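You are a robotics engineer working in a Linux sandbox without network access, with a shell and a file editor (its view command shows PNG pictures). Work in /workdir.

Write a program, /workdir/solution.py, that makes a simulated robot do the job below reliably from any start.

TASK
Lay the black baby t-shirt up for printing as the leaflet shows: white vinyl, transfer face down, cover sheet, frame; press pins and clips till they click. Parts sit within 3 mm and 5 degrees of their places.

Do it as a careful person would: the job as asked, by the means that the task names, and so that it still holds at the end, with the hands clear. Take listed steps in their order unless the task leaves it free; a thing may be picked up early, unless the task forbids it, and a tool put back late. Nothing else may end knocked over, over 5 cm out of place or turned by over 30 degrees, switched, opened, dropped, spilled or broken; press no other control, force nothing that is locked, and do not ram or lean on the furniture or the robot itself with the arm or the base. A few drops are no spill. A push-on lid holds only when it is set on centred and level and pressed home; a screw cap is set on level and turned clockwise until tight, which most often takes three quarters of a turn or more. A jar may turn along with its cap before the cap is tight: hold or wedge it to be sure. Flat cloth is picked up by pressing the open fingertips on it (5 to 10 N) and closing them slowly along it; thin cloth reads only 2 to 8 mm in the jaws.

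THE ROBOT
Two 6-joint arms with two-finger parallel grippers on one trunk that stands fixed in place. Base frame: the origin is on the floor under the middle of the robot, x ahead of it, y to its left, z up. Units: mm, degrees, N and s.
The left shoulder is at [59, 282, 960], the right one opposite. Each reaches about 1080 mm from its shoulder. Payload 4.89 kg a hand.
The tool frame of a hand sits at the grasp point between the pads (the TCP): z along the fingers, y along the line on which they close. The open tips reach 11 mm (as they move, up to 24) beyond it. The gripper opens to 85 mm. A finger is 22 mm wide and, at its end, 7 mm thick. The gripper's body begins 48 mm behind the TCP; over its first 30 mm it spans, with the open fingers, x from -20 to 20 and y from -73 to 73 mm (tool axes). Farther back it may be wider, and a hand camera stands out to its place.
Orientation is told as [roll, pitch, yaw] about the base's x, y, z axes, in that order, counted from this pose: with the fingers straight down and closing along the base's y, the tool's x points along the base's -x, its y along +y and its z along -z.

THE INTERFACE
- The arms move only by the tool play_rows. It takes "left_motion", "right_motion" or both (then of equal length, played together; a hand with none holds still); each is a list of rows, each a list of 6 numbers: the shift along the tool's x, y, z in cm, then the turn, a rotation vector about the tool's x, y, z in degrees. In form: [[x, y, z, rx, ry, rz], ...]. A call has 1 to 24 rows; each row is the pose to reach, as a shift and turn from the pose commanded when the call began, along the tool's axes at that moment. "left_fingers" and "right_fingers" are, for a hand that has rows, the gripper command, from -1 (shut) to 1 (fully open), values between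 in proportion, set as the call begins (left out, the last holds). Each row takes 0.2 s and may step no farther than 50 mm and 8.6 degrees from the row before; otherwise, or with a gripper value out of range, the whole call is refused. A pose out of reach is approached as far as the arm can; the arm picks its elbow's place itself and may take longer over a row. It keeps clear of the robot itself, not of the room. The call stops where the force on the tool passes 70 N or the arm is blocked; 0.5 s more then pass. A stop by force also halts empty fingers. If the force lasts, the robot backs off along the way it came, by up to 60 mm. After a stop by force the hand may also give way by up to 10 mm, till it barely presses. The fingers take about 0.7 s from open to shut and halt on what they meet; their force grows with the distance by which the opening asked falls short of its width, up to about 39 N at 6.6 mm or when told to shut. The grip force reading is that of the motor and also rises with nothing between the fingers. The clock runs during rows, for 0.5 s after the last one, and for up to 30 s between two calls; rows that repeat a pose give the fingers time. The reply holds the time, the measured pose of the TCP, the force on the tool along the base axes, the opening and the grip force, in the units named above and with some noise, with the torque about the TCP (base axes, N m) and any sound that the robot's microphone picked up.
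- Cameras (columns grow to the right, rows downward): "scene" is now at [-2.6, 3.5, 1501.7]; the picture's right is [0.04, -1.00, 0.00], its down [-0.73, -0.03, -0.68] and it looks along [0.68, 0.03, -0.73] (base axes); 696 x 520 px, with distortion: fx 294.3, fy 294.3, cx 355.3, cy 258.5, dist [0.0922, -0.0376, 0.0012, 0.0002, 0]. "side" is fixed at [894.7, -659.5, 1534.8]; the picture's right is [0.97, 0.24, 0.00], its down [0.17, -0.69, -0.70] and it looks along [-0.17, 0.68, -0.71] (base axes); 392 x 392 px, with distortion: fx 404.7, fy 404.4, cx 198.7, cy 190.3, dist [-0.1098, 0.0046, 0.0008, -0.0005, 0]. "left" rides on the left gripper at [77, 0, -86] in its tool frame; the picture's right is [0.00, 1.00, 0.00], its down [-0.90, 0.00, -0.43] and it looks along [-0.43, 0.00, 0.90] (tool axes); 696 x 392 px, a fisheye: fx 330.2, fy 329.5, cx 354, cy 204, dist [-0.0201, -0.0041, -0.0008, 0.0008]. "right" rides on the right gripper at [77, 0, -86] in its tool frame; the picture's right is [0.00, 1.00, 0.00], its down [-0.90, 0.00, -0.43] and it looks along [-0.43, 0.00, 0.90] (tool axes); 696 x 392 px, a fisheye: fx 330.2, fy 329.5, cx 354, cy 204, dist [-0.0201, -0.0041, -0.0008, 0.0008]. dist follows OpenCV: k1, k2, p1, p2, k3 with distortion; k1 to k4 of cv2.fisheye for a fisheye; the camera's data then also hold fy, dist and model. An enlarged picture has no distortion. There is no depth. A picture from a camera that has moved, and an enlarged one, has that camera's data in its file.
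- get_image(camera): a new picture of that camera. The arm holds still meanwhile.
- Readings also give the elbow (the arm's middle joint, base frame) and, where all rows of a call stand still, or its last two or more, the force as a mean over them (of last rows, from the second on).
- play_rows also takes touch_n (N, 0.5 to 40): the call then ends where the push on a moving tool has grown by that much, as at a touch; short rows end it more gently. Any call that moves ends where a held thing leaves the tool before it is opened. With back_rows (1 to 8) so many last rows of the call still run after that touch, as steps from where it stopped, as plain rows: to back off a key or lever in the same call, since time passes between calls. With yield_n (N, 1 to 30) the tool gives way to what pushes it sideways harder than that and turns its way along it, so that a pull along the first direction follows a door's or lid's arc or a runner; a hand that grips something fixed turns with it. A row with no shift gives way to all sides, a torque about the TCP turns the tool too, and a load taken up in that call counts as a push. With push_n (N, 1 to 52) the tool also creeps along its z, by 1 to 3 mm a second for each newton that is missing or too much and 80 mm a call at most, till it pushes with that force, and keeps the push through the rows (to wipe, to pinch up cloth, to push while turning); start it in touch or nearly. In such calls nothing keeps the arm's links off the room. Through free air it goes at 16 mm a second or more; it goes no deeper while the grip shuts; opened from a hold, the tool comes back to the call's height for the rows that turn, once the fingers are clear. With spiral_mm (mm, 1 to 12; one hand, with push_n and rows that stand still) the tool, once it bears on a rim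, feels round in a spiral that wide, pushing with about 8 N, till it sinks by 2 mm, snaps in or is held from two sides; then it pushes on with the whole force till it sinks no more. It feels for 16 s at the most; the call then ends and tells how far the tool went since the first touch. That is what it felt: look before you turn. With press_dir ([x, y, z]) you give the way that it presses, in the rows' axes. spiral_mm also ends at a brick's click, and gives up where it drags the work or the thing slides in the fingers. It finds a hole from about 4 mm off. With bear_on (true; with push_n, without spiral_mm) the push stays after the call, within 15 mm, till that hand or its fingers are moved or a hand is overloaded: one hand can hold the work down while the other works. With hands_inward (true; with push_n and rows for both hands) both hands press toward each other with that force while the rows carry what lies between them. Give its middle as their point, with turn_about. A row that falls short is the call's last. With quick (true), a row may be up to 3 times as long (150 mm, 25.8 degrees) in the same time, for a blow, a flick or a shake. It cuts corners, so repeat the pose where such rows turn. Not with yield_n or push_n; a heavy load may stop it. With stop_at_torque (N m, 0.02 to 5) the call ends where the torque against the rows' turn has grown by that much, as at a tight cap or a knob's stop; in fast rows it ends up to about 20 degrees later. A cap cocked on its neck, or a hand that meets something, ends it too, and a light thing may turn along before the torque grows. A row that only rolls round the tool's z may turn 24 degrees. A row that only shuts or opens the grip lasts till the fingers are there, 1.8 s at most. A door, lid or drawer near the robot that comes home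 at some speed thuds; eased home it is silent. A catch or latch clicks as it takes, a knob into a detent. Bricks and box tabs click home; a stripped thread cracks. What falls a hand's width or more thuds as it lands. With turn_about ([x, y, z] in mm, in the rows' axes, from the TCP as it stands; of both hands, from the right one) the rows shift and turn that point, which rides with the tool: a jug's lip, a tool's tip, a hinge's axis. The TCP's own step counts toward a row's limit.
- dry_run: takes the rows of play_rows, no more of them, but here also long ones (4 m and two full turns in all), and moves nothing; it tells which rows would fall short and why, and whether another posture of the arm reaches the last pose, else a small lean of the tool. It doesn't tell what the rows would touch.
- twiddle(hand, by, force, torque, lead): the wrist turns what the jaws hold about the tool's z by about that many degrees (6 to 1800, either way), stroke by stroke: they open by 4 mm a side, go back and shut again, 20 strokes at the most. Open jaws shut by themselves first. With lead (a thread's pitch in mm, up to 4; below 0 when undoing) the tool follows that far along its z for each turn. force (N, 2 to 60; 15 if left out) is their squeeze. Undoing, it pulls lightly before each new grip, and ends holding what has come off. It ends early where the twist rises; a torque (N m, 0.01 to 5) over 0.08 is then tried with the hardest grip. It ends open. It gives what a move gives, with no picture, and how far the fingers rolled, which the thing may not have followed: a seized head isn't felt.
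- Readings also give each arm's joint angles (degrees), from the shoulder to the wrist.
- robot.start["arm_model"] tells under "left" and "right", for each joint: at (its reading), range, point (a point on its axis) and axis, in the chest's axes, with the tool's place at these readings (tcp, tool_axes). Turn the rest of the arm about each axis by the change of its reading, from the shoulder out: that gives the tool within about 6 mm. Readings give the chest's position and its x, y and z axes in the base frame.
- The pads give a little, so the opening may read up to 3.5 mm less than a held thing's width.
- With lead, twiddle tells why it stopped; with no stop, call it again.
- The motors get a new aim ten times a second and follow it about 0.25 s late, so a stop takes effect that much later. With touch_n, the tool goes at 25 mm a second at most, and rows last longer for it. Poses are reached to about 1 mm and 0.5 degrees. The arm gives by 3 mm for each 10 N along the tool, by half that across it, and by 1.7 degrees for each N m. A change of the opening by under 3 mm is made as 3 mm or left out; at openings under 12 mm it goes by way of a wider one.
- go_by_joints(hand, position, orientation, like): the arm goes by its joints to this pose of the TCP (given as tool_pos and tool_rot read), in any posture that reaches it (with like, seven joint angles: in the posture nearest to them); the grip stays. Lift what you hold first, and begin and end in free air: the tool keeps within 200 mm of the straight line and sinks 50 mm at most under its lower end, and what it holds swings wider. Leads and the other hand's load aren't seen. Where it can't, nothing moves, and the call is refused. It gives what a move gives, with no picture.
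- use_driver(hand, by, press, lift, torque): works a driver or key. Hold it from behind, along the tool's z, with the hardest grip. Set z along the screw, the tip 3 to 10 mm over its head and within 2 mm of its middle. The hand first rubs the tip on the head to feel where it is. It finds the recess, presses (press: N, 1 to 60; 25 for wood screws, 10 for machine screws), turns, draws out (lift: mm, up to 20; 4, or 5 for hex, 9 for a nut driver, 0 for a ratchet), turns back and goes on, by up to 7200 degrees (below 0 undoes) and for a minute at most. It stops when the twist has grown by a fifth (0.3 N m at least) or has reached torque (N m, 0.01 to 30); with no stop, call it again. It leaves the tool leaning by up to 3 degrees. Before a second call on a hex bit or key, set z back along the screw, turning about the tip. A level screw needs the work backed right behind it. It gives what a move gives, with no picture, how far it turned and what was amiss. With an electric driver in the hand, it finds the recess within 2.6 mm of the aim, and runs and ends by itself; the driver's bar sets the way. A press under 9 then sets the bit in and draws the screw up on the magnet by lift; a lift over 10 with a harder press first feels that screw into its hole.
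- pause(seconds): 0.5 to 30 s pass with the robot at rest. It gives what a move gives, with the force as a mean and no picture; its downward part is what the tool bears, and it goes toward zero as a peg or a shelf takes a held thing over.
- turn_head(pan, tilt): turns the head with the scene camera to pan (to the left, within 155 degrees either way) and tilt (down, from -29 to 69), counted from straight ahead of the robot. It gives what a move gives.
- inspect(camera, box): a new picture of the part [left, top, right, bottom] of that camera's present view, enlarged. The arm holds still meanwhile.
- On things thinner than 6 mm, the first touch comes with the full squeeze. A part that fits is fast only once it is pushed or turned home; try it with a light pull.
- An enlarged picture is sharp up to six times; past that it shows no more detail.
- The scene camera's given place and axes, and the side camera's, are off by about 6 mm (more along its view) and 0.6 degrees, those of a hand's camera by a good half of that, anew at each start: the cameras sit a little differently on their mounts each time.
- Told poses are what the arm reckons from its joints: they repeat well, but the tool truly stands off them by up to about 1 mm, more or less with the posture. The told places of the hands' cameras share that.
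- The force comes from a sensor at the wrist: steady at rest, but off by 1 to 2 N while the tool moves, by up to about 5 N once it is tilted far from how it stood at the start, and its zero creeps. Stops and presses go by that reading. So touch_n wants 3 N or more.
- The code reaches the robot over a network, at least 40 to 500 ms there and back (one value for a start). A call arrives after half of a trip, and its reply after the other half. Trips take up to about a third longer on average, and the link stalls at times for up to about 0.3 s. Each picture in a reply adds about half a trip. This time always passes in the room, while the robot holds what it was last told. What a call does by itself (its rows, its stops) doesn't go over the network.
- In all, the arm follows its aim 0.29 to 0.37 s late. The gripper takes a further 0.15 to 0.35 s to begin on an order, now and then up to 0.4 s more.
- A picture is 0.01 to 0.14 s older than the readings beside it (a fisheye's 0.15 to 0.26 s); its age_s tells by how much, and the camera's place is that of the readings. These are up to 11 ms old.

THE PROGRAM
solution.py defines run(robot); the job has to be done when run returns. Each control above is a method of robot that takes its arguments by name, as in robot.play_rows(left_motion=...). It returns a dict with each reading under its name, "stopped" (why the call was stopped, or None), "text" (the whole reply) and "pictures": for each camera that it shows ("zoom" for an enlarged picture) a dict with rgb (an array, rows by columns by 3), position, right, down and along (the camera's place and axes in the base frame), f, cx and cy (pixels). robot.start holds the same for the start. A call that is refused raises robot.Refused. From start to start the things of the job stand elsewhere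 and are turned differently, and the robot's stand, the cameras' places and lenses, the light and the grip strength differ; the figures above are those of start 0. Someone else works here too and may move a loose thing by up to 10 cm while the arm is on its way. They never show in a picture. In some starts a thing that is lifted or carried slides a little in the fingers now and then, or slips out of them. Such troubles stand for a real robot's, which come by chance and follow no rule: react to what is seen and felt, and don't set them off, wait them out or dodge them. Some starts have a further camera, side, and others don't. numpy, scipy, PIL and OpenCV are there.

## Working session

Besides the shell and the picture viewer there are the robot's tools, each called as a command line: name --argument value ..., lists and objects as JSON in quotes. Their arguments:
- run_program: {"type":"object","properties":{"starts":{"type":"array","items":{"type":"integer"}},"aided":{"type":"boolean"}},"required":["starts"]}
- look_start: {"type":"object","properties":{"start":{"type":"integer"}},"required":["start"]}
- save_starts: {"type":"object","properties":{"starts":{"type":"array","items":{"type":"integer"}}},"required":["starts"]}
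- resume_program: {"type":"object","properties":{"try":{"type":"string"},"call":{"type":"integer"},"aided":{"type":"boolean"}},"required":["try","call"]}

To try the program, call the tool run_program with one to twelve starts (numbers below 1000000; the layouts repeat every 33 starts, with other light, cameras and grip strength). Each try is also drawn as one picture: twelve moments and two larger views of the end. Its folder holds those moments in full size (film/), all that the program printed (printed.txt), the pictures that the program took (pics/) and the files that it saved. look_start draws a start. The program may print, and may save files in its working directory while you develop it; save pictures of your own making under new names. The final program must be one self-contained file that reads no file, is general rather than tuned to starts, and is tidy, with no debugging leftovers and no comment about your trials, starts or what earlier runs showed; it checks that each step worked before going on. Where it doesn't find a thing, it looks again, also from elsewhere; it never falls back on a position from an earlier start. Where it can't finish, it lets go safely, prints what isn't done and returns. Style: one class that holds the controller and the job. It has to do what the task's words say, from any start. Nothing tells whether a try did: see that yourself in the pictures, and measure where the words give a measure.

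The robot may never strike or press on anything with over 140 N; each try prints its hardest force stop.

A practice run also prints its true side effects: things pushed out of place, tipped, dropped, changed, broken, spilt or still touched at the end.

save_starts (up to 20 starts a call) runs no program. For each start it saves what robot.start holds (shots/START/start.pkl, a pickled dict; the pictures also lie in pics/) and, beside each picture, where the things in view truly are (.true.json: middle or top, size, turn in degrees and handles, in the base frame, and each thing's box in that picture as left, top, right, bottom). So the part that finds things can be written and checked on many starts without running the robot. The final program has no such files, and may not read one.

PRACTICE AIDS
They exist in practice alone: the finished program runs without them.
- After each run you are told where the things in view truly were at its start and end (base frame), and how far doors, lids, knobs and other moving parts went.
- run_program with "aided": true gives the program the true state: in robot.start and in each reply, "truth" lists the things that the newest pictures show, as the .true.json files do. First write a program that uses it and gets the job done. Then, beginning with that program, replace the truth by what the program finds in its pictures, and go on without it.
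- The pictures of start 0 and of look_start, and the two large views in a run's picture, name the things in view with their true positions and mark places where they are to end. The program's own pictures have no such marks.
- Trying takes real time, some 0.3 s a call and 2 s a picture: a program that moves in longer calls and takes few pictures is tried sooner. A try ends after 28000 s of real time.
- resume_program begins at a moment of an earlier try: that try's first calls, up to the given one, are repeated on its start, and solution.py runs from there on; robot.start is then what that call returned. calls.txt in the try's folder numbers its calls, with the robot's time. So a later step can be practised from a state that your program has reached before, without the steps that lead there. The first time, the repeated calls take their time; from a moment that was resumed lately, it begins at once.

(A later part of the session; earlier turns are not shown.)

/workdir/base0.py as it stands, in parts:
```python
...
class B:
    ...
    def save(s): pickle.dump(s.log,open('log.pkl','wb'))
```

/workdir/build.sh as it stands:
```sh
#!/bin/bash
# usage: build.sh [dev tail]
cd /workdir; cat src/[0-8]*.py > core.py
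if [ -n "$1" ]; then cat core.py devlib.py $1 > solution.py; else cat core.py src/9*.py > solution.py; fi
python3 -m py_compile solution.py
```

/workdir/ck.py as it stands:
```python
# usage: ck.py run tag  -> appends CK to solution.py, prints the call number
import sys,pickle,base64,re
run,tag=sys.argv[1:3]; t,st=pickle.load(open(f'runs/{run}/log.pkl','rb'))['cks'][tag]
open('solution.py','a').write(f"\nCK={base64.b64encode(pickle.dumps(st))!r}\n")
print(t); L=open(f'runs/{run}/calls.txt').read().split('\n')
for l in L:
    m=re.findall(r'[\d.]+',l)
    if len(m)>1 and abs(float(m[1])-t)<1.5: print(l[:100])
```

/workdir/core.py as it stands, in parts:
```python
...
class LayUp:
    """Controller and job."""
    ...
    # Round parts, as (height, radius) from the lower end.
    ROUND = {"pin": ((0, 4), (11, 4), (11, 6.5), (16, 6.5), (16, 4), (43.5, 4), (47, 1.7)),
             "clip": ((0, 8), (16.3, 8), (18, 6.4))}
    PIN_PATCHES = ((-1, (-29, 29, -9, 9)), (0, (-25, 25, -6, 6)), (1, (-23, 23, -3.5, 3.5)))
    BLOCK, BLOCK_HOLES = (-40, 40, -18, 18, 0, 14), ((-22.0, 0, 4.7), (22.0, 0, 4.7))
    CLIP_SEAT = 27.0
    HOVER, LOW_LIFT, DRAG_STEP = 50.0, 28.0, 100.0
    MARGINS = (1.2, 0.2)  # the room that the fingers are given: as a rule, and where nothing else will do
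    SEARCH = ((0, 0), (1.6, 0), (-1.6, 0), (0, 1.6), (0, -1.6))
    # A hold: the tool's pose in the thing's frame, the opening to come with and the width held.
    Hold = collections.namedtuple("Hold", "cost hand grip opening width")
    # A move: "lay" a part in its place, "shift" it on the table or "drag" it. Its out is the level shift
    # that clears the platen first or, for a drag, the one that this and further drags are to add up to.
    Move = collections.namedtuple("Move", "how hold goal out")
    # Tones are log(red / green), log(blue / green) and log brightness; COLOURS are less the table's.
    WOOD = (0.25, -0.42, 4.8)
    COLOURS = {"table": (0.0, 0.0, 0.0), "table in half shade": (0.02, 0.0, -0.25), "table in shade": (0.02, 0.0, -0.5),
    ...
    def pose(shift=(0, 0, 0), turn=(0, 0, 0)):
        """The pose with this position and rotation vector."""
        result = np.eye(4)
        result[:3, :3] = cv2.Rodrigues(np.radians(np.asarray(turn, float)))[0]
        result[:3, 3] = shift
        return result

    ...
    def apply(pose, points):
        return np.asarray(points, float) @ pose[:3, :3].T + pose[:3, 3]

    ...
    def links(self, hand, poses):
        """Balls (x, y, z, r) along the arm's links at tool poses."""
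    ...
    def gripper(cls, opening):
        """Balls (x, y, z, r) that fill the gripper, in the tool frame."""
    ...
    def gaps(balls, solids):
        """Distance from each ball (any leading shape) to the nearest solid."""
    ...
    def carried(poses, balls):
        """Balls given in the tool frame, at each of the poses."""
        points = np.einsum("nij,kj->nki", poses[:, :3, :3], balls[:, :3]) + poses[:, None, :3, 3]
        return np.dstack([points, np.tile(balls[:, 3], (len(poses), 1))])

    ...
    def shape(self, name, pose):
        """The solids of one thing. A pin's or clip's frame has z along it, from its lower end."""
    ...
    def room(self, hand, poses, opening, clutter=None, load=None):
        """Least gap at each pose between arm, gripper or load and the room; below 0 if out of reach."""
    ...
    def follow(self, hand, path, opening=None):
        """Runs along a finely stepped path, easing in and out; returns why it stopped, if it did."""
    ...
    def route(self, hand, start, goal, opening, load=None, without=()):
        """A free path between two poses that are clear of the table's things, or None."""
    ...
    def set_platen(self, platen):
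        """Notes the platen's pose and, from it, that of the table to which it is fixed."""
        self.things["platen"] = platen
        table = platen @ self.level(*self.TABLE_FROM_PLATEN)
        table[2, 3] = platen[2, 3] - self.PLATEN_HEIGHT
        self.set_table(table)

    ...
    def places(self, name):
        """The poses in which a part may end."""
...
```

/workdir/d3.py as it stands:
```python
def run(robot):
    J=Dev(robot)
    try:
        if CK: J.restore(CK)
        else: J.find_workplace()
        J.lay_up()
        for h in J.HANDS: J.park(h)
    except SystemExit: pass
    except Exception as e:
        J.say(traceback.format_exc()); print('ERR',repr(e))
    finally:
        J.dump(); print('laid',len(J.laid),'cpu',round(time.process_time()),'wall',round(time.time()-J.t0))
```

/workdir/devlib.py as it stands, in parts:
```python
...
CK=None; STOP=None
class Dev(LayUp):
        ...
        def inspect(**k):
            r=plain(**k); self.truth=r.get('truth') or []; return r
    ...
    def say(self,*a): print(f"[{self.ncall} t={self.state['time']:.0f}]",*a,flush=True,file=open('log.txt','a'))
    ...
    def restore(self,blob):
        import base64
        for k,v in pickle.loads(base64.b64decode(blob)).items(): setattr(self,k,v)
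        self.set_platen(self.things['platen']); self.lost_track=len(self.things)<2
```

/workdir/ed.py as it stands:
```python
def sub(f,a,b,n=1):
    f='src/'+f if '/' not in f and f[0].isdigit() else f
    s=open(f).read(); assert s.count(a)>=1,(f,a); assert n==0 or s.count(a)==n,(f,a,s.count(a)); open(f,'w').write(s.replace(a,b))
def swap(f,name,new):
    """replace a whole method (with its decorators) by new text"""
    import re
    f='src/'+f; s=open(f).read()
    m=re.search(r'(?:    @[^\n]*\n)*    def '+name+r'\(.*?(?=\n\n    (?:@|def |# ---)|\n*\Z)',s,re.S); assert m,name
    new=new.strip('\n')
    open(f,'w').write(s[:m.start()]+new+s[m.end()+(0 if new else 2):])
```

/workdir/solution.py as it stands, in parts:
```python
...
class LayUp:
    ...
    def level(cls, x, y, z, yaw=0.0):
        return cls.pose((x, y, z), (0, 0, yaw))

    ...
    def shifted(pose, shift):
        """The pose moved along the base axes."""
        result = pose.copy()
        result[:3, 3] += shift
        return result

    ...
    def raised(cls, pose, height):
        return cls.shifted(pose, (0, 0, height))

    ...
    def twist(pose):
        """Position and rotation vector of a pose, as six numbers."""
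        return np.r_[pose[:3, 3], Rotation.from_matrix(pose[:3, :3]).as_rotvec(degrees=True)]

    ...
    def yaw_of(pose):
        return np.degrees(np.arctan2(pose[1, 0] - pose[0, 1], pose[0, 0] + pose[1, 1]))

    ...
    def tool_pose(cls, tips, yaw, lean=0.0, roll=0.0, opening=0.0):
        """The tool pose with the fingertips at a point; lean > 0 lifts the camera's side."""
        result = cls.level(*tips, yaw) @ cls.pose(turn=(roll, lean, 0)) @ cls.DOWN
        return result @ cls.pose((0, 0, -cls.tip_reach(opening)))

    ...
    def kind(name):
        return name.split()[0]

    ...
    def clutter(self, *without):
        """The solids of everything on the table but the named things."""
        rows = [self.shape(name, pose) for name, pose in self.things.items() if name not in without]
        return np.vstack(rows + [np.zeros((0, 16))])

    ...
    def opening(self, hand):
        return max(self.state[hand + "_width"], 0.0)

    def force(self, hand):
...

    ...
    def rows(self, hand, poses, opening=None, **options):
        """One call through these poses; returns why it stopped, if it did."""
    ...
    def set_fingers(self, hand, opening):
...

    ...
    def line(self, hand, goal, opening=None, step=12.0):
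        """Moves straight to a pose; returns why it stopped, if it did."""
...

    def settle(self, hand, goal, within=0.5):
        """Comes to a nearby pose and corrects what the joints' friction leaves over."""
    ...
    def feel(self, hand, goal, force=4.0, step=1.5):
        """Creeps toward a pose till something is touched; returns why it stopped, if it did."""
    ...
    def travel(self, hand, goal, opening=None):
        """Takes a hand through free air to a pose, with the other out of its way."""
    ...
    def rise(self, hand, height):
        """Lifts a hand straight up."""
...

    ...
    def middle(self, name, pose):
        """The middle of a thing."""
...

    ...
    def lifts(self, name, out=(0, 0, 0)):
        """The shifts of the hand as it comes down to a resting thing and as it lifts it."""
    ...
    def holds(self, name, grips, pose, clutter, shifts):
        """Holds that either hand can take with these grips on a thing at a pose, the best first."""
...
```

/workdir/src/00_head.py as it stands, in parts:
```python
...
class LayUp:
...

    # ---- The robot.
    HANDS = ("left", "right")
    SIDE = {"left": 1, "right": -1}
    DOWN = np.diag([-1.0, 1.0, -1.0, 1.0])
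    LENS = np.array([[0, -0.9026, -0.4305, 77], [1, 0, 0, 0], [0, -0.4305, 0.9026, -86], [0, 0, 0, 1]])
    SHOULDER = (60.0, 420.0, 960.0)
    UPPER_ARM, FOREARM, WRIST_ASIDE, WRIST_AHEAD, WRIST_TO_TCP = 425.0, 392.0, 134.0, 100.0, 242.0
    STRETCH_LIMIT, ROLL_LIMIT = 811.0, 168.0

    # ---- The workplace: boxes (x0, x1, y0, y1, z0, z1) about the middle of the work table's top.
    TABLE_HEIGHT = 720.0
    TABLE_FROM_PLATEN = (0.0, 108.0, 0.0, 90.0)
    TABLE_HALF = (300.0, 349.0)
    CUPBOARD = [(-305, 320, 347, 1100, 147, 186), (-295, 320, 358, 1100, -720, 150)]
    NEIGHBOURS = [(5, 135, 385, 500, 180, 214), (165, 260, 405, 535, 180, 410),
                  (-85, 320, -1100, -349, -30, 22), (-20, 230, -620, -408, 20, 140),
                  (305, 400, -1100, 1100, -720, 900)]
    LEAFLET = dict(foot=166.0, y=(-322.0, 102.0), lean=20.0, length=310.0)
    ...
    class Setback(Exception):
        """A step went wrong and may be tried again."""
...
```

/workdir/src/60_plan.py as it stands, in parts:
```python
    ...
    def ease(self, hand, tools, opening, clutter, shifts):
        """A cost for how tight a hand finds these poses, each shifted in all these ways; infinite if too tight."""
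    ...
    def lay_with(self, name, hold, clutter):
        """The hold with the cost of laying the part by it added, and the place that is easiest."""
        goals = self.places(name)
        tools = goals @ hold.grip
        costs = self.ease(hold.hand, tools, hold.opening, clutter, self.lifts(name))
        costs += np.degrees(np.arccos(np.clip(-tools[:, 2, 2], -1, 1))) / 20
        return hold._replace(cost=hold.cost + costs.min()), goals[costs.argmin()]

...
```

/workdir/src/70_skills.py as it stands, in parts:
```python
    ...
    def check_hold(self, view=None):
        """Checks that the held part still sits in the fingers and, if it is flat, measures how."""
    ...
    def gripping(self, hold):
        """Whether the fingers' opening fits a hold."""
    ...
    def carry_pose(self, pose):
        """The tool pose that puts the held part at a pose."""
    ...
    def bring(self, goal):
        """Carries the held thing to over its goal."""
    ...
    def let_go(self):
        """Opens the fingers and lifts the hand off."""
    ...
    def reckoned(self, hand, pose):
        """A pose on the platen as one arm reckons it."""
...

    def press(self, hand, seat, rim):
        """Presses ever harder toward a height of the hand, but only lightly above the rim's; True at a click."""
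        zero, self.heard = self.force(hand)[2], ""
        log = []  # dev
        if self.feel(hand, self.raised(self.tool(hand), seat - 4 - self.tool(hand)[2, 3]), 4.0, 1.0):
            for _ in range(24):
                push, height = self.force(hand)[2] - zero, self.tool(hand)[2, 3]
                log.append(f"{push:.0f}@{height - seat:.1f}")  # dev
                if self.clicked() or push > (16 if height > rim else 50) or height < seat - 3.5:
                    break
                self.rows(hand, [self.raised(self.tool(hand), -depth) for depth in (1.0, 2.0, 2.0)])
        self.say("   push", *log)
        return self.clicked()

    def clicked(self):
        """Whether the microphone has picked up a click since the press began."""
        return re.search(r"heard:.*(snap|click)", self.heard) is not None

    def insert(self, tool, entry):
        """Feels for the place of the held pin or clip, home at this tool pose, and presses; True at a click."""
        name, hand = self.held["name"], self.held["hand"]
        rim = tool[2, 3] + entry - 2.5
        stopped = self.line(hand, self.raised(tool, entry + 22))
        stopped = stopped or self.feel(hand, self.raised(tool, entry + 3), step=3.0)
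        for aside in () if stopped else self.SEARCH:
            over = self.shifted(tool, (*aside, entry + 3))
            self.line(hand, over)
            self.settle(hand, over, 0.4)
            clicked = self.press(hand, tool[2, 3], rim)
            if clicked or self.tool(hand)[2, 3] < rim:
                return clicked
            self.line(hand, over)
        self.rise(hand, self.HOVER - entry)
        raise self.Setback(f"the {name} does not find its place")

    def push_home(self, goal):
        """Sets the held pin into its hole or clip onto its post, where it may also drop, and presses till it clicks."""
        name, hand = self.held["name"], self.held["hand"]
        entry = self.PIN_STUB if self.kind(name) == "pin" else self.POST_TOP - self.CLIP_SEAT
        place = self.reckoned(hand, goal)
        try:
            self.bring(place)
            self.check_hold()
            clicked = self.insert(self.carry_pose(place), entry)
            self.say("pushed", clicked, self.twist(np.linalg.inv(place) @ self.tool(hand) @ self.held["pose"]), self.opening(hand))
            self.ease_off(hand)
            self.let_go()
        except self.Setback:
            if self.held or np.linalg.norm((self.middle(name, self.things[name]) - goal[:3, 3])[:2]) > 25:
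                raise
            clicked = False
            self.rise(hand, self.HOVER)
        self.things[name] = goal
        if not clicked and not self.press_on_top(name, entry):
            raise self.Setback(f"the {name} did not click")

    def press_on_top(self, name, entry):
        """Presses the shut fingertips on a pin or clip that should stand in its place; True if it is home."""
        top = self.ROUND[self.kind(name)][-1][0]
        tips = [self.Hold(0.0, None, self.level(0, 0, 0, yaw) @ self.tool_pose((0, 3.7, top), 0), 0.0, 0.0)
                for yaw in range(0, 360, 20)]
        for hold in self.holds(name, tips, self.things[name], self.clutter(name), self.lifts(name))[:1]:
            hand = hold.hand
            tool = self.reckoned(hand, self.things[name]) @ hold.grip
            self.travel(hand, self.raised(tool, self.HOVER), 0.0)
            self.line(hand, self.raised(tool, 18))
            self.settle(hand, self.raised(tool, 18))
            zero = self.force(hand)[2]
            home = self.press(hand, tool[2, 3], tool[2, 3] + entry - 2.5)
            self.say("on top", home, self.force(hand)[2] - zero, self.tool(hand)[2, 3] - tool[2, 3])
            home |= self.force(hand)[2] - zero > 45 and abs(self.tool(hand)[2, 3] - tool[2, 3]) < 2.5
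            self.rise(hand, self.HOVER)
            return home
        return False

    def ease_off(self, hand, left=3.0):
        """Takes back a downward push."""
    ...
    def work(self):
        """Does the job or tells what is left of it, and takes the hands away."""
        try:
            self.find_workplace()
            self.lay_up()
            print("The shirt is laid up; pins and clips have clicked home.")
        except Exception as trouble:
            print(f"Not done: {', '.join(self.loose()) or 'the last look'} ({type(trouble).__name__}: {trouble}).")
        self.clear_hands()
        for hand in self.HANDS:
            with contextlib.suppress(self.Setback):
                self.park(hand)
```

```bash
cd /workdir && cat > e1.py <<'E'
from ed import *
swap('70_skills.py','press','''
    def press(self, hand, seat, rim):
        """Presses ever harder toward a height of the hand, but only lightly above the rim's; True at a click."""
        zero, along, allowed = self.force(hand)[2], self.tool(hand)[:3, 2], 0.0
        log, f0, p0 = [], self.force(hand), self.tool(hand)[:2, 3]  # dev
        own = np.linalg.inv(self.level(0, 0, 0, np.degrees(np.arctan2(along[1], along[0]))))[:2, :2]  # dev
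        if self.feel(hand, self.raised(self.tool(hand), seat - 4 - self.tool(hand)[2, 3]), 4.0, 1.0):
            for _ in range(24):
                push, height = self.force(hand)[2] - zero, self.tool(hand)[2, 3]
                log.append(f"{push:.0f}@{height - seat:.1f}" + ("(%.0f,%.0f;%.1f,%.1f)" % (*own @ (self.force(hand) - f0)[:2], *own @ (self.tool(hand)[:2, 3] - p0))) * int(abs(along[2]) < 0.9))  # dev
                if self.clicked() or push > (16 if height > rim else 50) or height < seat - 3.5:
                    break
                # A slanting tool gives way backward under the push, which would cock the part.
                ahead, allowed = -self.EXTRA_GIVE * (push + 3 - allowed) * along[2] * along[:2], push + 3
                self.rows(hand, [self.shifted(self.tool(hand), (*ahead, -depth)) for depth in (1.0, 2.0, 2.0)])
        self.say("   push", *log)
        return self.clicked()
''')
swap('70_skills.py','clicked','''
    def clicked(self):
        """Whether the microphone has picked up a click since the part was brought to its place."""
        return re.search(r"heard:.*(snap|click)", self.heard) is not None
''')
swap('70_skills.py','insert','''
    def insert(self, tool, entry):
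        """Feels for the place of the held pin or clip, which is home at this tool pose, and presses it in."""
        name, hand = self.held["name"], self.held["hand"]
        rim = tool[2, 3] + entry - 2.5
        stopped = self.line(hand, self.raised(tool, entry + 22))
        stopped = stopped or self.feel(hand, self.raised(tool, entry + 3), step=3.0)
        for aside in () if stopped else self.SEARCH:
            over = self.shifted(tool, (*aside, entry + 3))
            self.line(hand, over)
            self.settle(hand, over, 0.4)
            if self.press(hand, tool[2, 3], rim) or self.tool(hand)[2, 3] < rim:
                return
            self.line(hand, over)
        self.rise(hand, self.HOVER - entry)
        raise self.Setback(f"the {name} does not find its place")
''')
swap('70_skills.py','push_home','''
    def push_home(self, goal):
        """Sets the held pin into its hole or clip onto its post, where it may also drop, and presses till it clicks."""
        name, hand = self.held["name"], self.held["hand"]
        entry = self.PIN_STUB if self.kind(name) == "pin" else self.POST_TOP - self.CLIP_SEAT
        place, self.heard = self.reckoned(hand, goal), ""
        try:
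            self.bring(place)
            self.check_hold()
            self.insert(self.carry_pose(place), entry)
            self.say("pushed", self.clicked(), self.twist(np.linalg.inv(place) @ self.tool(hand) @ self.held["pose"]), self.opening(hand))
            self.ease_off(hand)
            self.let_go()
        except self.Setback:
            if self.held or np.linalg.norm((self.middle(name, self.things[name]) - goal[:3, 3])[:2]) > 25:
                raise
            self.rise(hand, self.HOVER)
        self.things[name] = goal
        for _ in range(3):
            if self.kind(name) == "pin" and not self.clicked():
                self.straighten(name)
            if self.clicked() or self.press_on_top(name, entry):
                return
        raise self.Setback(f"the {name} did not click")

    def reach_over(self, name, grips, height):
        """Brings a hand to this height over the easiest of some grips on a part in its place; returns the hold."""
        for hold in self.holds(name, grips, self.things[name], self.clutter(name), self.lifts(name))[:1]:
            tool = self.reckoned(hold.hand, self.things[name]) @ hold.grip
            self.travel(hold.hand, self.raised(tool, self.HOVER), hold.opening)
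            self.line(hold.hand, self.raised(tool, height))
            self.settle(hold.hand, self.raised(tool, height))
            return hold, tool
        raise self.Setback(f"no hand gets at the {name}")

    def straighten(self, name):
        """Sets a pin upright in its hole by shutting the fingers on it from above, one way and then crosswise."""
        yaws = range(0, 360, 15)
        for _ in range(2):
            grips = [self.Hold(0.0, None, self.tool_pose((0, 0, 27), yaw), 30.0, 8.0) for yaw in yaws]
            hold, tool = self.reach_over(name, grips, 32)
            touched = self.feel(hold.hand, tool)
            if not touched:
                self.set_fingers(hold.hand, 0.0)
            found = not touched and self.gripping(hold)
            self.say("straighten", touched, self.opening(hold.hand), self.force(hold.hand), self.state[hold.hand + "_wrist_torque"])
            self.set_fingers(hold.hand, hold.opening)
            self.rise(hold.hand, self.HOVER)
            if not found:
                raise self.Setback(f"the {name} does not stand in its hole")
            yaws = self.yaw_of(hold.grip @ self.DOWN) + np.array([-90, 90])
''')
swap('70_skills.py','press_on_top','''
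    def press_on_top(self, name, entry):
        """Presses the shut fingertips on a pin or clip that stands in its place; True if it clicks or is right down."""
        top = self.ROUND[self.kind(name)][-1][0]
        tips = [self.Hold(0.0, None, self.level(0, 0, 0, yaw) @ self.tool_pose((0, 3.7, top), 0), 0.0, 0.0)
                for yaw in range(0, 360, 20)]
        hold, tool = self.reach_over(name, tips, 18)
        hand, zero = hold.hand, self.force(hold.hand)[2]
        self.press(hand, tool[2, 3], tool[2, 3] + entry - 2.5)
        self.say("on top", self.clicked(), self.force(hand)[2] - zero, self.tool(hand)[2, 3] - tool[2, 3])
        down = self.force(hand)[2] - zero > 45 and -3 < self.tool(hand)[2, 3] - tool[2, 3] < 1
        self.rise(hand, self.HOVER)
        return down or self.clicked()
''')
sub('00_head.py','''    STRETCH_LIMIT, ROLL_LIMIT = 811.0, 168.0
''','''    STRETCH_LIMIT, ROLL_LIMIT = 811.0, 168.0
    EXTRA_GIVE = 0.15  # mm for each N by which the arm gives more along the tool than across it
''')
sub('70_skills.py','pins and clips have clicked home','pins and clips are pressed home')
E
python3 e1.py && ./build.sh d3.py && python3 ck.py 044_start407658 c4 && cat >> solution.py <<'E'
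STOP=lambda J: len(J.laid)>2
Dev.EXTRA_GIVE=0.0
E
```

```text
360.2
136 360.2 s play_rows
```

resume_program --try "044_start407658" --call 136 --aided true

```text
start 407658: the program ran to its end; ended at 529 s after 70 calls; force stops 0; side effects: none; picture: runs/045_start407658/film.png
truly, at the start (base frame, mm): silicone pad middle [777.0, 102.0, 732.0], turned 102.0 degrees; black baby t-shirt middle [1006.0, 163.0, 735.0], turned -88.0 degrees; white vinyl sheet middle [836.0, -272.0, 729.0], turned -88.0 degrees; sunrise transfer card middle [974.0, -276.0, 729.0], turned -92.0 degrees; brown cover sheet middle [690.0, -293.0, 729.0], turned -85.0 degrees; hold-down frame middle [956.0, -52.0, 732.0], turned -82.0 degrees; register pin middle [621.0, -117.0, 726.0], turned -12.0 degrees; register pin middle [667.0, -64.0, 726.0], turned -31.0 degrees; push clip middle [851.0, 215.0, 729.0], turned -130.0 degrees; push clip middle [731.0, 222.0, 729.0], turned 106.0 degrees; push clip middle [628.0, -173.0, 729.0], turned 40.0 degrees; push clip middle [634.0, 68.0, 729.0], turned -79.0 degrees; microfibre cloth middle [782.0, 502.0, 903.0], its own corners [[658.0, 372.0, 903.0], [902.0, 376.0, 904.0], [900.0, 623.0, 903.0], [657.0, 619.0, 904.0]], 100% lying open; sponge middle [960.0, 390.0, 916.0]; pin block middle [650.0, 165.0, 727.0], turned -90.0 degrees; small spray bottle middle [1100.0, 420.0, 1012.0], turned -90.0 degrees
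truly, at the end (base frame, mm): silicone pad middle [807.0, -49.0, 755.0], turned -90.0 degrees; black baby t-shirt middle [1006.0, 163.0, 735.0], turned -88.0 degrees; white vinyl sheet middle [836.0, -272.0, 729.0], turned -88.0 degrees; sunrise transfer card middle [974.0, -276.0, 729.0], turned -92.0 degrees; brown cover sheet middle [690.0, -293.0, 729.0], turned -85.0 degrees; hold-down frame middle [956.0, -52.0, 732.0], turned -82.0 degrees; register pin middle [782.0, 23.0, 756.0], turned 147.0 degrees; register pin middle [782.0, -123.0, 756.0], turned -91.0 degrees; push clip middle [851.0, 215.0, 729.0], turned -130.0 degrees; push clip middle [731.0, 222.0, 729.0], turned 106.0 degrees; push clip middle [628.0, -173.0, 729.0], turned 40.0 degrees; push clip middle [634.0, 68.0, 729.0], turned -79.0 degrees; pin block middle [650.0, 165.0, 727.0], turned -90.0 degrees; leaflet middle [1126.0, -160.0, 865.0], turned -90.0 degrees; sponge middle [960.0, 390.0, 916.0]
laid 3 cpu 3 wall 162
```

```bash
cd /workdir && d=$(ls -d runs/045*); echo $d; grep -v -E "\]    (pin|clip|cand)" $d/log.txt | cut -c1-700
```

```text
runs/045_start407658
[0 t=360] == c0 2
[2 t=364]       true-model pin 2 [-0.5 -1.  -0.5] tilt 95 95 yaw -12.0 -11
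[2 t=364] MOVE pin 2 lay right lean 40.0 w 8.0 out [0. 0. 0.] from [ 599. -111.  729.  -11.   95.] goal [783.  24. 732. -30.   0.]
[4 t=370] remeasure pin 2 0.4 [-0.   -0.84  0.01 -0.1  -0.   -0.01]
[7 t=380] down True [-0.13  0.41 -1.86] [0.  0.1 2.3]
[8 t=382] width 8.1 45.6 [0.4 0.8 1.9]
[10 t=386] lifted 8.1 [0.3 0.6 1.2] [-0.15, -0.17, -0.01]
[34 t=434]    push 2@9.6(0,-0;-0.1,0.0) 4@9.5(-0,-1;-0.2,-0.0) 7@8.9(-0,-1;-0.3,0.2) 8@8.4(-1,-2;-0.4,0.2) 10@7.5(-1,-2;-0.4,0.0) 15@7.0(0,-3;-0.1,0.0) 17@7.0(-0,-3;-0.1,0.0) 21@7.0(0,-4;-0.1,-0.1) 25@6.9(-0,-4;-0.2,-0.0) 29@6.9(0,-5;-0.2,-0.0) 33@6.8(1,-6;-0.1,0.0) 37@6.7(0,-8;-0.1,-0.1) 38@6.5(1,-8;0.7,-0.2) 42@6.2(3,-7;1.0,-0.3) 46@5.9(1,-9;1.2,-0.3) 51@5.7(6,-10;1.5,-0.4)
[34 t=434] pushed False [ 1.18 -0.1   5.62  0.62  0.1   0.05] 8.1
[49 t=475] straighten None 8.1 [-0.3 -0.3  0.5] [0.03, -0.03, 0.01]
[55 t=494] straighten None 8.1 [0.  0.6 0.4] [-0.05, 0.0, 0.0]
[69 t=526]    >> heard: snap 0.0 20.3
[69 t=526]    push 1@5.4 4@5.3 7@5.3 11@5.2 14@5.1 17@5.0 19@4.8 22@4.2 19@0.1
[69 t=526] on top True 19.3 0.14650022555667874
```

```bash
cd /workdir && cat > e1.py <<'E'
from ed import *
swap('70_skills.py','press','''
    def press(self, hand, seat, rim, most):
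        """Presses ever harder toward a height of the hand till a click, but only lightly above the rim's height."""
        zero = self.force(hand)[2]
        log = []  # dev
        if self.feel(hand, self.raised(self.tool(hand), seat - 4 - self.tool(hand)[2, 3]), 4.0, 1.0):
            for _ in range(24):
                push, height = self.force(hand)[2] - zero, self.tool(hand)[2, 3]
                log.append(f"{push:.0f}@{height - seat:.1f}")  # dev
                if self.clicked() or push > (16 if height > rim else most) or height < seat - 3.5:
                    break
                self.rows(hand, [self.raised(self.tool(hand), -depth) for depth in (1.0, 2.0, 2.0)])
        self.say("   push", *log)
''')
sub('70_skills.py','''            if self.press(hand, tool[2, 3], rim) or self.tool(hand)[2, 3] < rim:
''','''            self.press(hand, tool[2, 3], rim, self.HELD_PUSH)
            if self.clicked() or self.tool(hand)[2, 3] < rim:
''')
sub('70_skills.py','''        for _ in range(3):
            if self.kind(name) == "pin" and not self.clicked():''','''        for _ in range(2):
            if self.kind(name) == "pin" and not self.clicked():''')
swap('70_skills.py','reach_over','''
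    def reach_over(self, name, grips, height):
        """Brings a hand to a height over the easiest of some grips on a part in its place; returns hold and pose."""
        holds = self.holds(name, grips, self.things[name], self.clutter(name), self.lifts(name))
        if not holds:
            raise self.Setback(f"no hand gets at the {name}")
        hand, grip, opening = holds[0][1:4]
        tool = self.reckoned(hand, self.things[name]) @ grip
        self.travel(hand, self.raised(tool, self.HOVER), opening)
        self.line(hand, self.raised(tool, height))
        self.settle(hand, self.raised(tool, height))
        return holds[0], tool
''')
swap('70_skills.py','straighten','''
    def straighten(self, name):
        """Sets a pin upright in its hole by shutting the fingers on it from above, one way and then crosswise."""
        yaws = range(0, 360, 15)
        for _ in range(2):
            grips = [self.Hold(0.0, None, self.tool_pose((0, 0, 27), yaw), 30.0, 8.0) for yaw in yaws]
            hold, tool = self.reach_over(name, grips, 32)
            if not self.feel(hold.hand, tool):
                self.set_fingers(hold.hand, 0.0)
                self.say("straighten", self.opening(hold.hand), self.force(hold.hand))
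                self.set_fingers(hold.hand, hold.opening)
            self.rise(hold.hand, self.HOVER)
            yaws = self.yaw_of(hold.grip @ self.DOWN) + np.array([-90, 90])
''')
sub('70_skills.py','''        self.press(hand, tool[2, 3], tool[2, 3] + entry - 2.5)
''','''        self.press(hand, tool[2, 3], tool[2, 3] + entry - 2.5, self.FULL_PUSH)
''')
sub('70_skills.py','''zero > 45 and -3 <''','''zero > self.FULL_PUSH - 5 and -3 <''')
sub('00_head.py','''    EXTRA_GIVE = 0.15  # mm for each N by which the arm gives more along the tool than across it
''','')
sub('00_head.py','''    SEARCH = ((0, 0)''','''    HELD_PUSH, FULL_PUSH = 30.0, 50.0  # N: on a part between the fingers, where more may cock it, and on its top
    SEARCH = ((0, 0)''')
E
python3 e1.py && python3 strip.py /tmp/s.py && ./build.sh d3.py && cat > t33.py <<'E'
# every platen place, both holes, every post: is there a hand for straightening and for the press on top?
import numpy as np, itertools, types
from core import LayUp
class R: 
    start=dict(pictures={h:dict(f=330,cx=354,cy=204) for h in('left','right')})
for x,y in itertools.product((732,782),(-100,-50,0,50,100)):
    J=LayUp(R); J.set_platen(J.level(x,y,743,-90)); P=J.things['platen']; J.things['pad']=J.places('pad')[0]; J.laid=['pad']
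    bad=n=0
    for g in J.places('pin 1')[::3]:
        J.things['pin 1']=g; yaws=range(0,360,15); n+=1
        for k in range(2):
            H=J.holds('pin 1',[J.Hold(0.,None,J.tool_pose((0,0,27),w),30.,8.) for w in yaws],g,J.clutter('pin 1'),J.lifts('pin 1'))
            if not H: bad+=1; break
            yaws=J.yaw_of(H[0].grip@J.DOWN)+np.array([-90,90])
    del J.things['pin 1']
    for f in J.FLAT: J.things[f]=J.places(f)[0]
    cb=0
    for g in J.places('clip 1')[::12]:
        tips=[J.Hold(0.,None,J.level(0,0,0,w)@J.tool_pose((0,3.7,18),0),0.,0.) for w in range(0,360,20)]
        cb+=not J.holds('clip 1',tips,g,J.clutter(),J.lifts('clip 1'))
    print(x,y,'pin bad',bad,'of',n,'clip bad',cb)
E
OMP_NUM_THREADS=1 python3 t33.py; python3 ck.py 044_start407658 c4 && echo 'STOP=lambda J: len(J.laid)>2' >> solution.py
```

```text
unused members []
undefined members []
undefined in look {'HANDS'}
undefined in lying_grip {'PIN_LENGTH'}
undefined in slides {'dijkstra', 'coo_matrix'}
no doc ['__init__', 'level', 'apply', 'raised', 'yaw_of', 'tilt_of', 'rod', 'kind', 'opening', 'force', 'set_fingers', 'tones', 'grown']
2310 lines
732 -100 pin bad 0 of 16 clip bad 0
732 -50 pin bad 0 of 16 clip bad 0
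732 0 pin bad 0 of 16 clip bad 0
732 50 pin bad 0 of 16 clip bad 0
732 100 pin bad 0 of 16 clip bad 0
782 -100 pin bad 0 of 16 clip bad 0
782 -50 pin bad 0 of 16 clip bad 0
782 0 pin bad 0 of 16 clip bad 0
782 50 pin bad 0 of 16 clip bad 0
782 100 pin bad 0 of 16 clip bad 0
360.2
136 360.2 s play_rows
```

resume_program --try "044_start407658" --call 136 --aided true

```text
start 407658: the program ran to its end; ended at 516 s after 64 calls; force stops 0; side effects: none; picture: runs/046_start407658/film.png
truly, at the start (base frame, mm): silicone pad middle [777.0, 102.0, 732.0], turned 102.0 degrees; black baby t-shirt middle [1006.0, 163.0, 735.0], turned -88.0 degrees; white vinyl sheet middle [836.0, -272.0, 729.0], turned -88.0 degrees; sunrise transfer card middle [974.0, -276.0, 729.0], turned -92.0 degrees; brown cover sheet middle [690.0, -293.0, 729.0], turned -85.0 degrees; hold-down frame middle [956.0, -52.0, 732.0], turned -82.0 degrees; register pin middle [621.0, -117.0, 726.0], turned -12.0 degrees; register pin middle [667.0, -64.0, 726.0], turned -31.0 degrees; push clip middle [851.0, 215.0, 729.0], turned -130.0 degrees; push clip middle [731.0, 222.0, 729.0], turned 106.0 degrees; push clip middle [628.0, -173.0, 729.0], turned 40.0 degrees; push clip middle [634.0, 68.0, 729.0], turned -79.0 degrees; microfibre cloth middle [782.0, 502.0, 903.0], its own corners [[658.0, 372.0, 903.0], [902.0, 376.0, 904.0], [900.0, 623.0, 903.0], [657.0, 619.0, 904.0]], 100% lying open; sponge middle [960.0, 390.0, 916.0]; pin block middle [650.0, 165.0, 727.0], turned -90.0 degrees; small spray bottle middle [1100.0, 420.0, 1012.0], turned -90.0 degrees
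truly, at the end (base frame, mm): silicone pad middle [807.0, -49.0, 755.0], turned -90.0 degrees; black baby t-shirt middle [1006.0, 163.0, 735.0], turned -88.0 degrees; white vinyl sheet middle [836.0, -272.0, 729.0], turned -88.0 degrees; sunrise transfer card middle [974.0, -276.0, 729.0], turned -92.0 degrees; brown cover sheet middle [690.0, -293.0, 729.0], turned -85.0 degrees; hold-down frame middle [956.0, -52.0, 732.0], turned -82.0 degrees; register pin middle [783.0, 23.0, 756.0], turned 149.0 degrees; register pin middle [782.0, -123.0, 756.0], turned -91.0 degrees; push clip middle [851.0, 215.0, 729.0], turned -130.0 degrees; push clip middle [731.0, 222.0, 729.0], turned 106.0 degrees; push clip middle [628.0, -173.0, 729.0], turned 40.0 degrees; push clip middle [634.0, 68.0, 729.0], turned -79.0 degrees; pin block middle [650.0, 165.0, 727.0], turned -90.0 degrees; leaflet middle [1126.0, -160.0, 865.0], turned -90.0 degrees; sponge middle [960.0, 390.0, 916.0]
laid 3 cpu 3 wall 139
```

```bash
cd /workdir && d=$(ls -d runs/046*); echo $d; grep -v -E "\]    (pin|clip|cand)" $d/log.txt | cut -c1-400
```

```text
runs/046_start407658
[0 t=360] == c0 2
[2 t=364]       true-model pin 2 [-0.8 -1.1 -0.5] tilt 95 95 yaw -12.0 -12
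[2 t=364] MOVE pin 2 lay right lean 40.0 w 8.0 out [0. 0. 0.] from [ 599. -111.  729.  -12.   95.] goal [783.  24. 732. -30.   0.]
[4 t=370] remeasure pin 2 0.42 [ 0.05 -1.   -0.53  0.   -0.    0.  ]
[6 t=378] down True [ 0.45  0.41 -1.76] [0.  0.1 1.9]
[7 t=380] width 8.1 45.9 [0.4 0.2 1.8]
[9 t=384] lifted 8.1 [0.2 0.3 0.8] [-0.11, -0.14, -0.03]
[23 t=414]    push 0@8.9 4@8.8 6@8.4 8@7.7 10@6.7 15@6.7 19@6.6 23@6.6 27@6.6 30@6.5
[23 t=414] pushed False [ 0.07  0.39  6.67  0.4  -0.4  -0.18] 8.1
[36 t=452] straighten 8.1 [-0.8 -0.8 -0.1]
[44 t=473] straighten 8.1 [-0.1 -0.2  0.1]
[63 t=514]    >> heard: snap 0.0 20.3
[63 t=514]    push 0@6.2 4@6.2 7@6.1 10@5.9 13@5.5 15@5.2 18@4.7 20@4.5 23@3.9 26@3.7 23@0.2
[63 t=514] on top True 22.6 0.24650022555670148
```

```bash
cd /workdir && sed -n 155,163p runs/046_start407658/calls.txt; head -3 runs/046_start407658/calls.txt; cat > d9.py <<'E'
def run(robot):
    J=Dev(robot); J.restore(CK); hand='right'
    from PIL import Image
    t0=J.tool(hand); P=J.things['platen']
    print('force',J.force(hand),'torque',J.state['right_wrist_torque'],'open',J.opening(hand)); print(t0)
    for x,y in J.POSTS: print('post top in tool',J.apply(np.linalg.inv(t0)@J.platen[hand],(x,y,36)))
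    b=J.carried(t0[None],J.gripper(8.1))[0]; g=J.gaps(b,J.shape('platen',J.platen[hand])); i=np.argsort(g)[:4]; print(g[i],J.gripper(8.1)[i])
    c=J.apply(P,(-85,-25,36))
    opts=[]
    for yaw in range(0,360,15):
        for lean in (-50,-40,-30,-20,40,50,60):
            pose=J.tool_pose((0,0,0),yaw,lean); cam=pose@J.LENS
            pose=J.shifted(pose,c-300*cam[:3,2]-cam[:3,3]); cam=pose@J.LENS
            if cam[1,2]<-0.6 and J.room('left',[pose],85.,J.clutter())[0]>15:
                L=J.links('right',t0[None])[0]; B=np.vstack([J.carried(pose[None],J.gripper(85.))[0],J.links('left',pose[None])[0]])
                L=np.vstack([L,b]); gap=(np.linalg.norm(B[:,None,:3]-L[None,:,:3],axis=2)-B[:,None,3]-L[None,:,3]).min()
                if gap>35: opts.append((cam[2,2],yaw,lean,pose))
    opts.sort(key=lambda o:-o[0]); print([o[:3] for o in opts[:4]])
    path=J.route('left',J.tool('left'),opts[0][3],85.); print(J.follow('left',path,85.))
    r=robot.inspect(camera='left',box=[284,134,424,274])['pictures']['zoom']; Image.fromarray(r['rgb']).save('z_post.png')
E
./build.sh d9.py && python3 ck.py 044_start407658 c4
```

```text
155 407.2 s play_rows
156 409.0 s play_rows
157 410.8 s play_rows
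158 412.5 s play_rows
159 414.2 s play_rows
160 415.8 s play_rows
161 417.3 s play_rows
162 418.9 s play_rows
163 420.4 s play_rows
1 1.6 s play_rows
2 3.4 s play_rows
3 7.6 s play_rows
360.2
136 360.2 s play_rows
```

resume_program --try "046_start407658" --call 159 --aided true

```text
start 407658: the program ran to its end; ended at 424 s after 3 calls; force stops 0; side effects: lay pin0 is still touched; picture: runs/047_start407658/film.png
truly, at the start (base frame, mm): silicone pad middle [777.0, 102.0, 732.0], turned 102.0 degrees; black baby t-shirt middle [1006.0, 163.0, 735.0], turned -88.0 degrees; white vinyl sheet middle [836.0, -272.0, 729.0], turned -88.0 degrees; sunrise transfer card middle [974.0, -276.0, 729.0], turned -92.0 degrees; brown cover sheet middle [690.0, -293.0, 729.0], turned -85.0 degrees; hold-down frame middle [956.0, -52.0, 732.0], turned -82.0 degrees; register pin middle [621.0, -117.0, 726.0], turned -12.0 degrees; register pin middle [667.0, -64.0, 726.0], turned -31.0 degrees; push clip middle [851.0, 215.0, 729.0], turned -130.0 degrees; push clip middle [731.0, 222.0, 729.0], turned 106.0 degrees; push clip middle [628.0, -173.0, 729.0], turned 40.0 degrees; push clip middle [634.0, 68.0, 729.0], turned -79.0 degrees; microfibre cloth middle [782.0, 502.0, 903.0], its own corners [[658.0, 372.0, 903.0], [902.0, 376.0, 904.0], [900.0, 623.0, 903.0], [657.0, 619.0, 904.0]], 100% lying open; sponge middle [960.0, 390.0, 916.0]; pin block middle [650.0, 165.0, 727.0], turned -90.0 degrees; small spray bottle middle [1100.0, 420.0, 1012.0], turned -90.0 degrees
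truly, at the end (base frame, mm): silicone pad middle [807.0, -49.0, 755.0], turned -90.0 degrees; black baby t-shirt middle [1006.0, 163.0, 735.0], turned -88.0 degrees; white vinyl sheet middle [836.0, -272.0, 729.0], turned -88.0 degrees; sunrise transfer card middle [974.0, -276.0, 729.0], turned -92.0 degrees; brown cover sheet middle [690.0, -293.0, 729.0], turned -85.0 degrees; hold-down frame middle [956.0, -52.0, 732.0], turned -82.0 degrees; register pin middle [782.0, 23.0, 761.0], turned 149.0 degrees; register pin middle [782.0, -123.0, 756.0], turned -91.0 degrees; push clip middle [851.0, 215.0, 729.0], turned -130.0 degrees; push clip middle [731.0, 222.0, 729.0], turned 106.0 degrees; push clip middle [628.0, -173.0, 729.0], turned 40.0 degrees; push clip middle [634.0, 68.0, 729.0], turned -79.0 degrees; pin block middle [650.0, 165.0, 727.0], turned -90.0 degrees; sponge middle [960.0, 390.0, 916.0]; microfibre cloth middle [782.0, 502.0, 903.0], its own corners [[658.0, 372.0, 903.0], [902.0, 376.0, 904.0], [900.0, 623.0, 903.0], [657.0, 619.0, 904.0]], 100% lying open; small spray bottle middle [1100.0, 420.0, 1012.0], turned -90.0 degrees
force [-5.5 -7.8 24.1] torque [-0.16, -0.43, 0.44] open 8.1
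[[ -0.48   0.5    0.71 763.4 ]
 [  0.29   0.86  -0.41  33.7 ]
 [ -0.83   0.01  -0.56 777.8 ]
 [  0.     0.     0.     1.  ]]
post top in tool [ 13.58  -5.17 -20.93]
post top in tool [ -39.33 -164.21   54.97]
post top in tool [-28.1   38.08  40.62]
post top in tool [ -81.01 -120.96  116.53]
[-1.93 -0.16  4.77  4.88] [[  7.   -12.05 -19.52   8.  ]
 [ 12.5  -11.55 -29.52   7.5 ]
 [  4.   -12.05 -14.52   4.5 ]
 [  7.4   -7.85  -9.52   3.8 ]]
[(np.float64(-0.5664245294558343), 240, -30), (np.float64(-0.5664245294558343), 255, -30), (np.float64(-0.5664245294558343), 270, -30), (np.float64(-0.7009268878196605), 240, -20)]
None
```

View /workdir/runs/047_start407658/z_post.png

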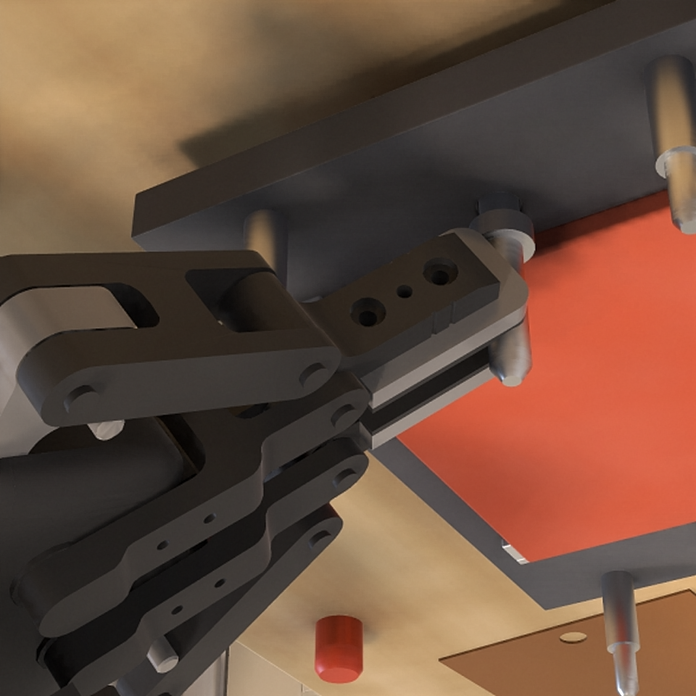

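```bash
cd /workdir && cat > e1.py <<'E'
from ed import *
sub('60_plan.py','''        costs = self.ease(hold.hand, tools, hold.opening, clutter, self.lifts(name))
        costs += np.degrees''','''        costs = np.max([self.ease(hold.hand, tools, opening, clutter, self.lifts(name))
                        for opening in (hold.width, hold.opening)], axis=0)
        costs += np.degrees''')
E
python3 e1.py && ./build.sh d3.py && cp final_v2.py solution.py && cat t6.py | head -60; export OMP_NUM_THREADS=1 OPENBLAS_NUM_THREADS=1; (timeout 560 python3 t6.py $(seq 0 15) > /tmp/p1.txt 2>&1 &  timeout 560 python3 t6.py $(seq 16 31) > /tmp/p2.txt 2>&1; wait); wc -l /tmp/p1.txt /tmp/p2.txt; head -c 2500 /tmp/p1.txt
```

```text
from lay import *
def simulate(J,ims=None,label=''):
    out=[]; ok=True
    rest={h:J.tool_pose((420,400*J.SIDE[h],1040),0) for h in J.HANDS}; J.tool=lambda h:rest[h]
    def do(n,m,t):
        T=J.things[n]@m.hold.grip; sl=np.degrees(np.arcsin(T[2,0]))
        if m.how!='lay' or m.hold.cost>18 or t>5: out.append(f"{n}:{m.how}:{m.hold.hand[0]}{sl:.0f}/w{m.hold.width:.0f}/c{m.hold.cost:.0f}"+(f"/out{np.linalg.norm(m.out):.0f}" if np.any(m.out) else '')+(f'({t:.0f}s)' if t>5 else ''))
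        J.things[n]=m.goal
    for name in J.PARTS:
        if name in('pad','shirt'):
            for c in J.hemmed_in():
                m=J.passable(c,J.plan_shift(c,J.things[c],J.clutter(c))); out.append('hem')
                if m: do(c,m,0)
        for step in range(10):
            t=time.time(); n,m=J.next_move(name); t=time.time()-t
            if m is None:
                out.append(f'{name.upper()}:NONE'); ok=False
                if ims is not None: ims.append(plan_img(J,label=f'{label} {n} NONE'))
                J.things[name]=J.places(name)[0]; break
            do(n,m,t)
            if m.how=='lay': break
        else: out.append(name+':LOOP'); ok=False; J.things[name]=J.places(name)[0]
        J.laid.append(name)
    return ok,out
if __name__=='__main__':
    ims=[]
    for s in map(int,sys.argv[1:]):
        t=time.time(); ok,out=simulate(world(s),ims,str(s)); print(s,'OK' if ok else 'FAIL',' '.join(out),f'{time.time()-t:.0f}s',flush=True)
    if ims: mont(ims[:25],5,out=f'v/p{sys.argv[1]}.png')
  16 /tmp/p1.txt
  16 /tmp/p2.txt
  32 total
0 OK hem clip 4:shift:l0/w16/c16/out6 pad:shift:l0/w26/c10 pin 2:shift:l-0/w13/c2 clip 1:lay:r-10/w16/c26/out4 27s
1 OK pin 2:shift:r0/w47/c33/out2 shirt:drag:l36/w0/c23/out195(7s) shirt:drag:l-36/w0/c6/out156 shirt:shift:l-8/w36/c13(7s) clip 3:lay:l-20/w16/c18 36s
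2 OK pin 2:shift:l-20/w13/c14 shirt:shift:l8/w3/c6(7s) clip 3:lay:l-10/w16/c20 27s
3 OK shirt:drag:l12/w0/c7/out156 shirt:shift:l16/w3/c10(7s) clip 2:lay:l10/w16/c24/out4 23s
4 OK pad:shift:r0/w26/c25 pin 1:shift:l-0/w13/c2 shirt:drag:l36/w0/c6/out85 shirt:shift:l-16/w36/c13(7s) 33s
5 OK pin 2:shift:l-20/w13/c6 shirt:shift:l0/w3/c10(7s) 24s
6 OK pin 1:shift:l0/w47/c28/out4 pin 2:shift:r-0/w8/c21 shirt:drag:r-36/w0/c10/out192 shirt:drag:l0/w0/c1/out96 29s
7 OK pin 1:shift:l-0/w13/c3 shirt:drag:l12/w0/c11/out172 shirt:drag:l12/w0/c3/out73 shirt:shift:l0/w3/c2(6s) 27s
8 OK pin 2:shift:l-0/w47/c15 shirt:shift:l16/w3/c11(6s) clip 4:lay:l0/w16/c25/out2 24s
9 OK pad:shift:l0/w26/c19/out30 pin 2:shift:l-0/w13/c1 clip 1:shift:l0/w16/c1(8s) shirt:drag:l12/w0/c11/out172 shirt:drag:l0/w0/c2/out85 shirt:shift:l0/w3/c3(7s) 40s
10 OK pin 1:shift:l0/w13/c2/out6 pin 2:shift:l-0/w13/c8 shirt:drag:l12/w0/c2/out114 clip 1:lay:l-30/w16/c24 clip 2:lay:l-10/w16/c28/out6 23s
11 OK pin 1:shift:l-20/w13/c6 pin 2:shift:r-40/w13/c15 shirt:drag:l-48/w0/c9/out192 shirt:drag:l0/w0/c1/out96 clip 3:lay:r10/w16/c21 clip 4:lay:l10/w16/c26/out4 32s
12 OK pad:shift:l0/w3/c1 shirt:drag:l48/w0/c10/out192 shirt:drag:l0/w0/c1/out96 shirt:shift:l0/w3/c1(7s) clip 2:lay:l10/w16/c28/out6 35s
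13 OK pad:shift:l-8/w26/c13 pin 1:shift:l-10/w13/c6 shirt:drag:l-12/w0/c7/out160 shirt:shift:l-8/w36/c25(6s) clip 3:lay:l-10/w16/c28/out6 31s
14 OK shirt:shift:l8/w3/c4(6s) clip 4:lay:r-10/w16/c23/out2 24s
15 OK pin 2:shift:l-0/w47/c15 clip 1:shift:l-20/w16/c12(7s) shirt:drag:l48/w0/c7/out180 shirt:drag:l0/w0/c1/out96 31s
```

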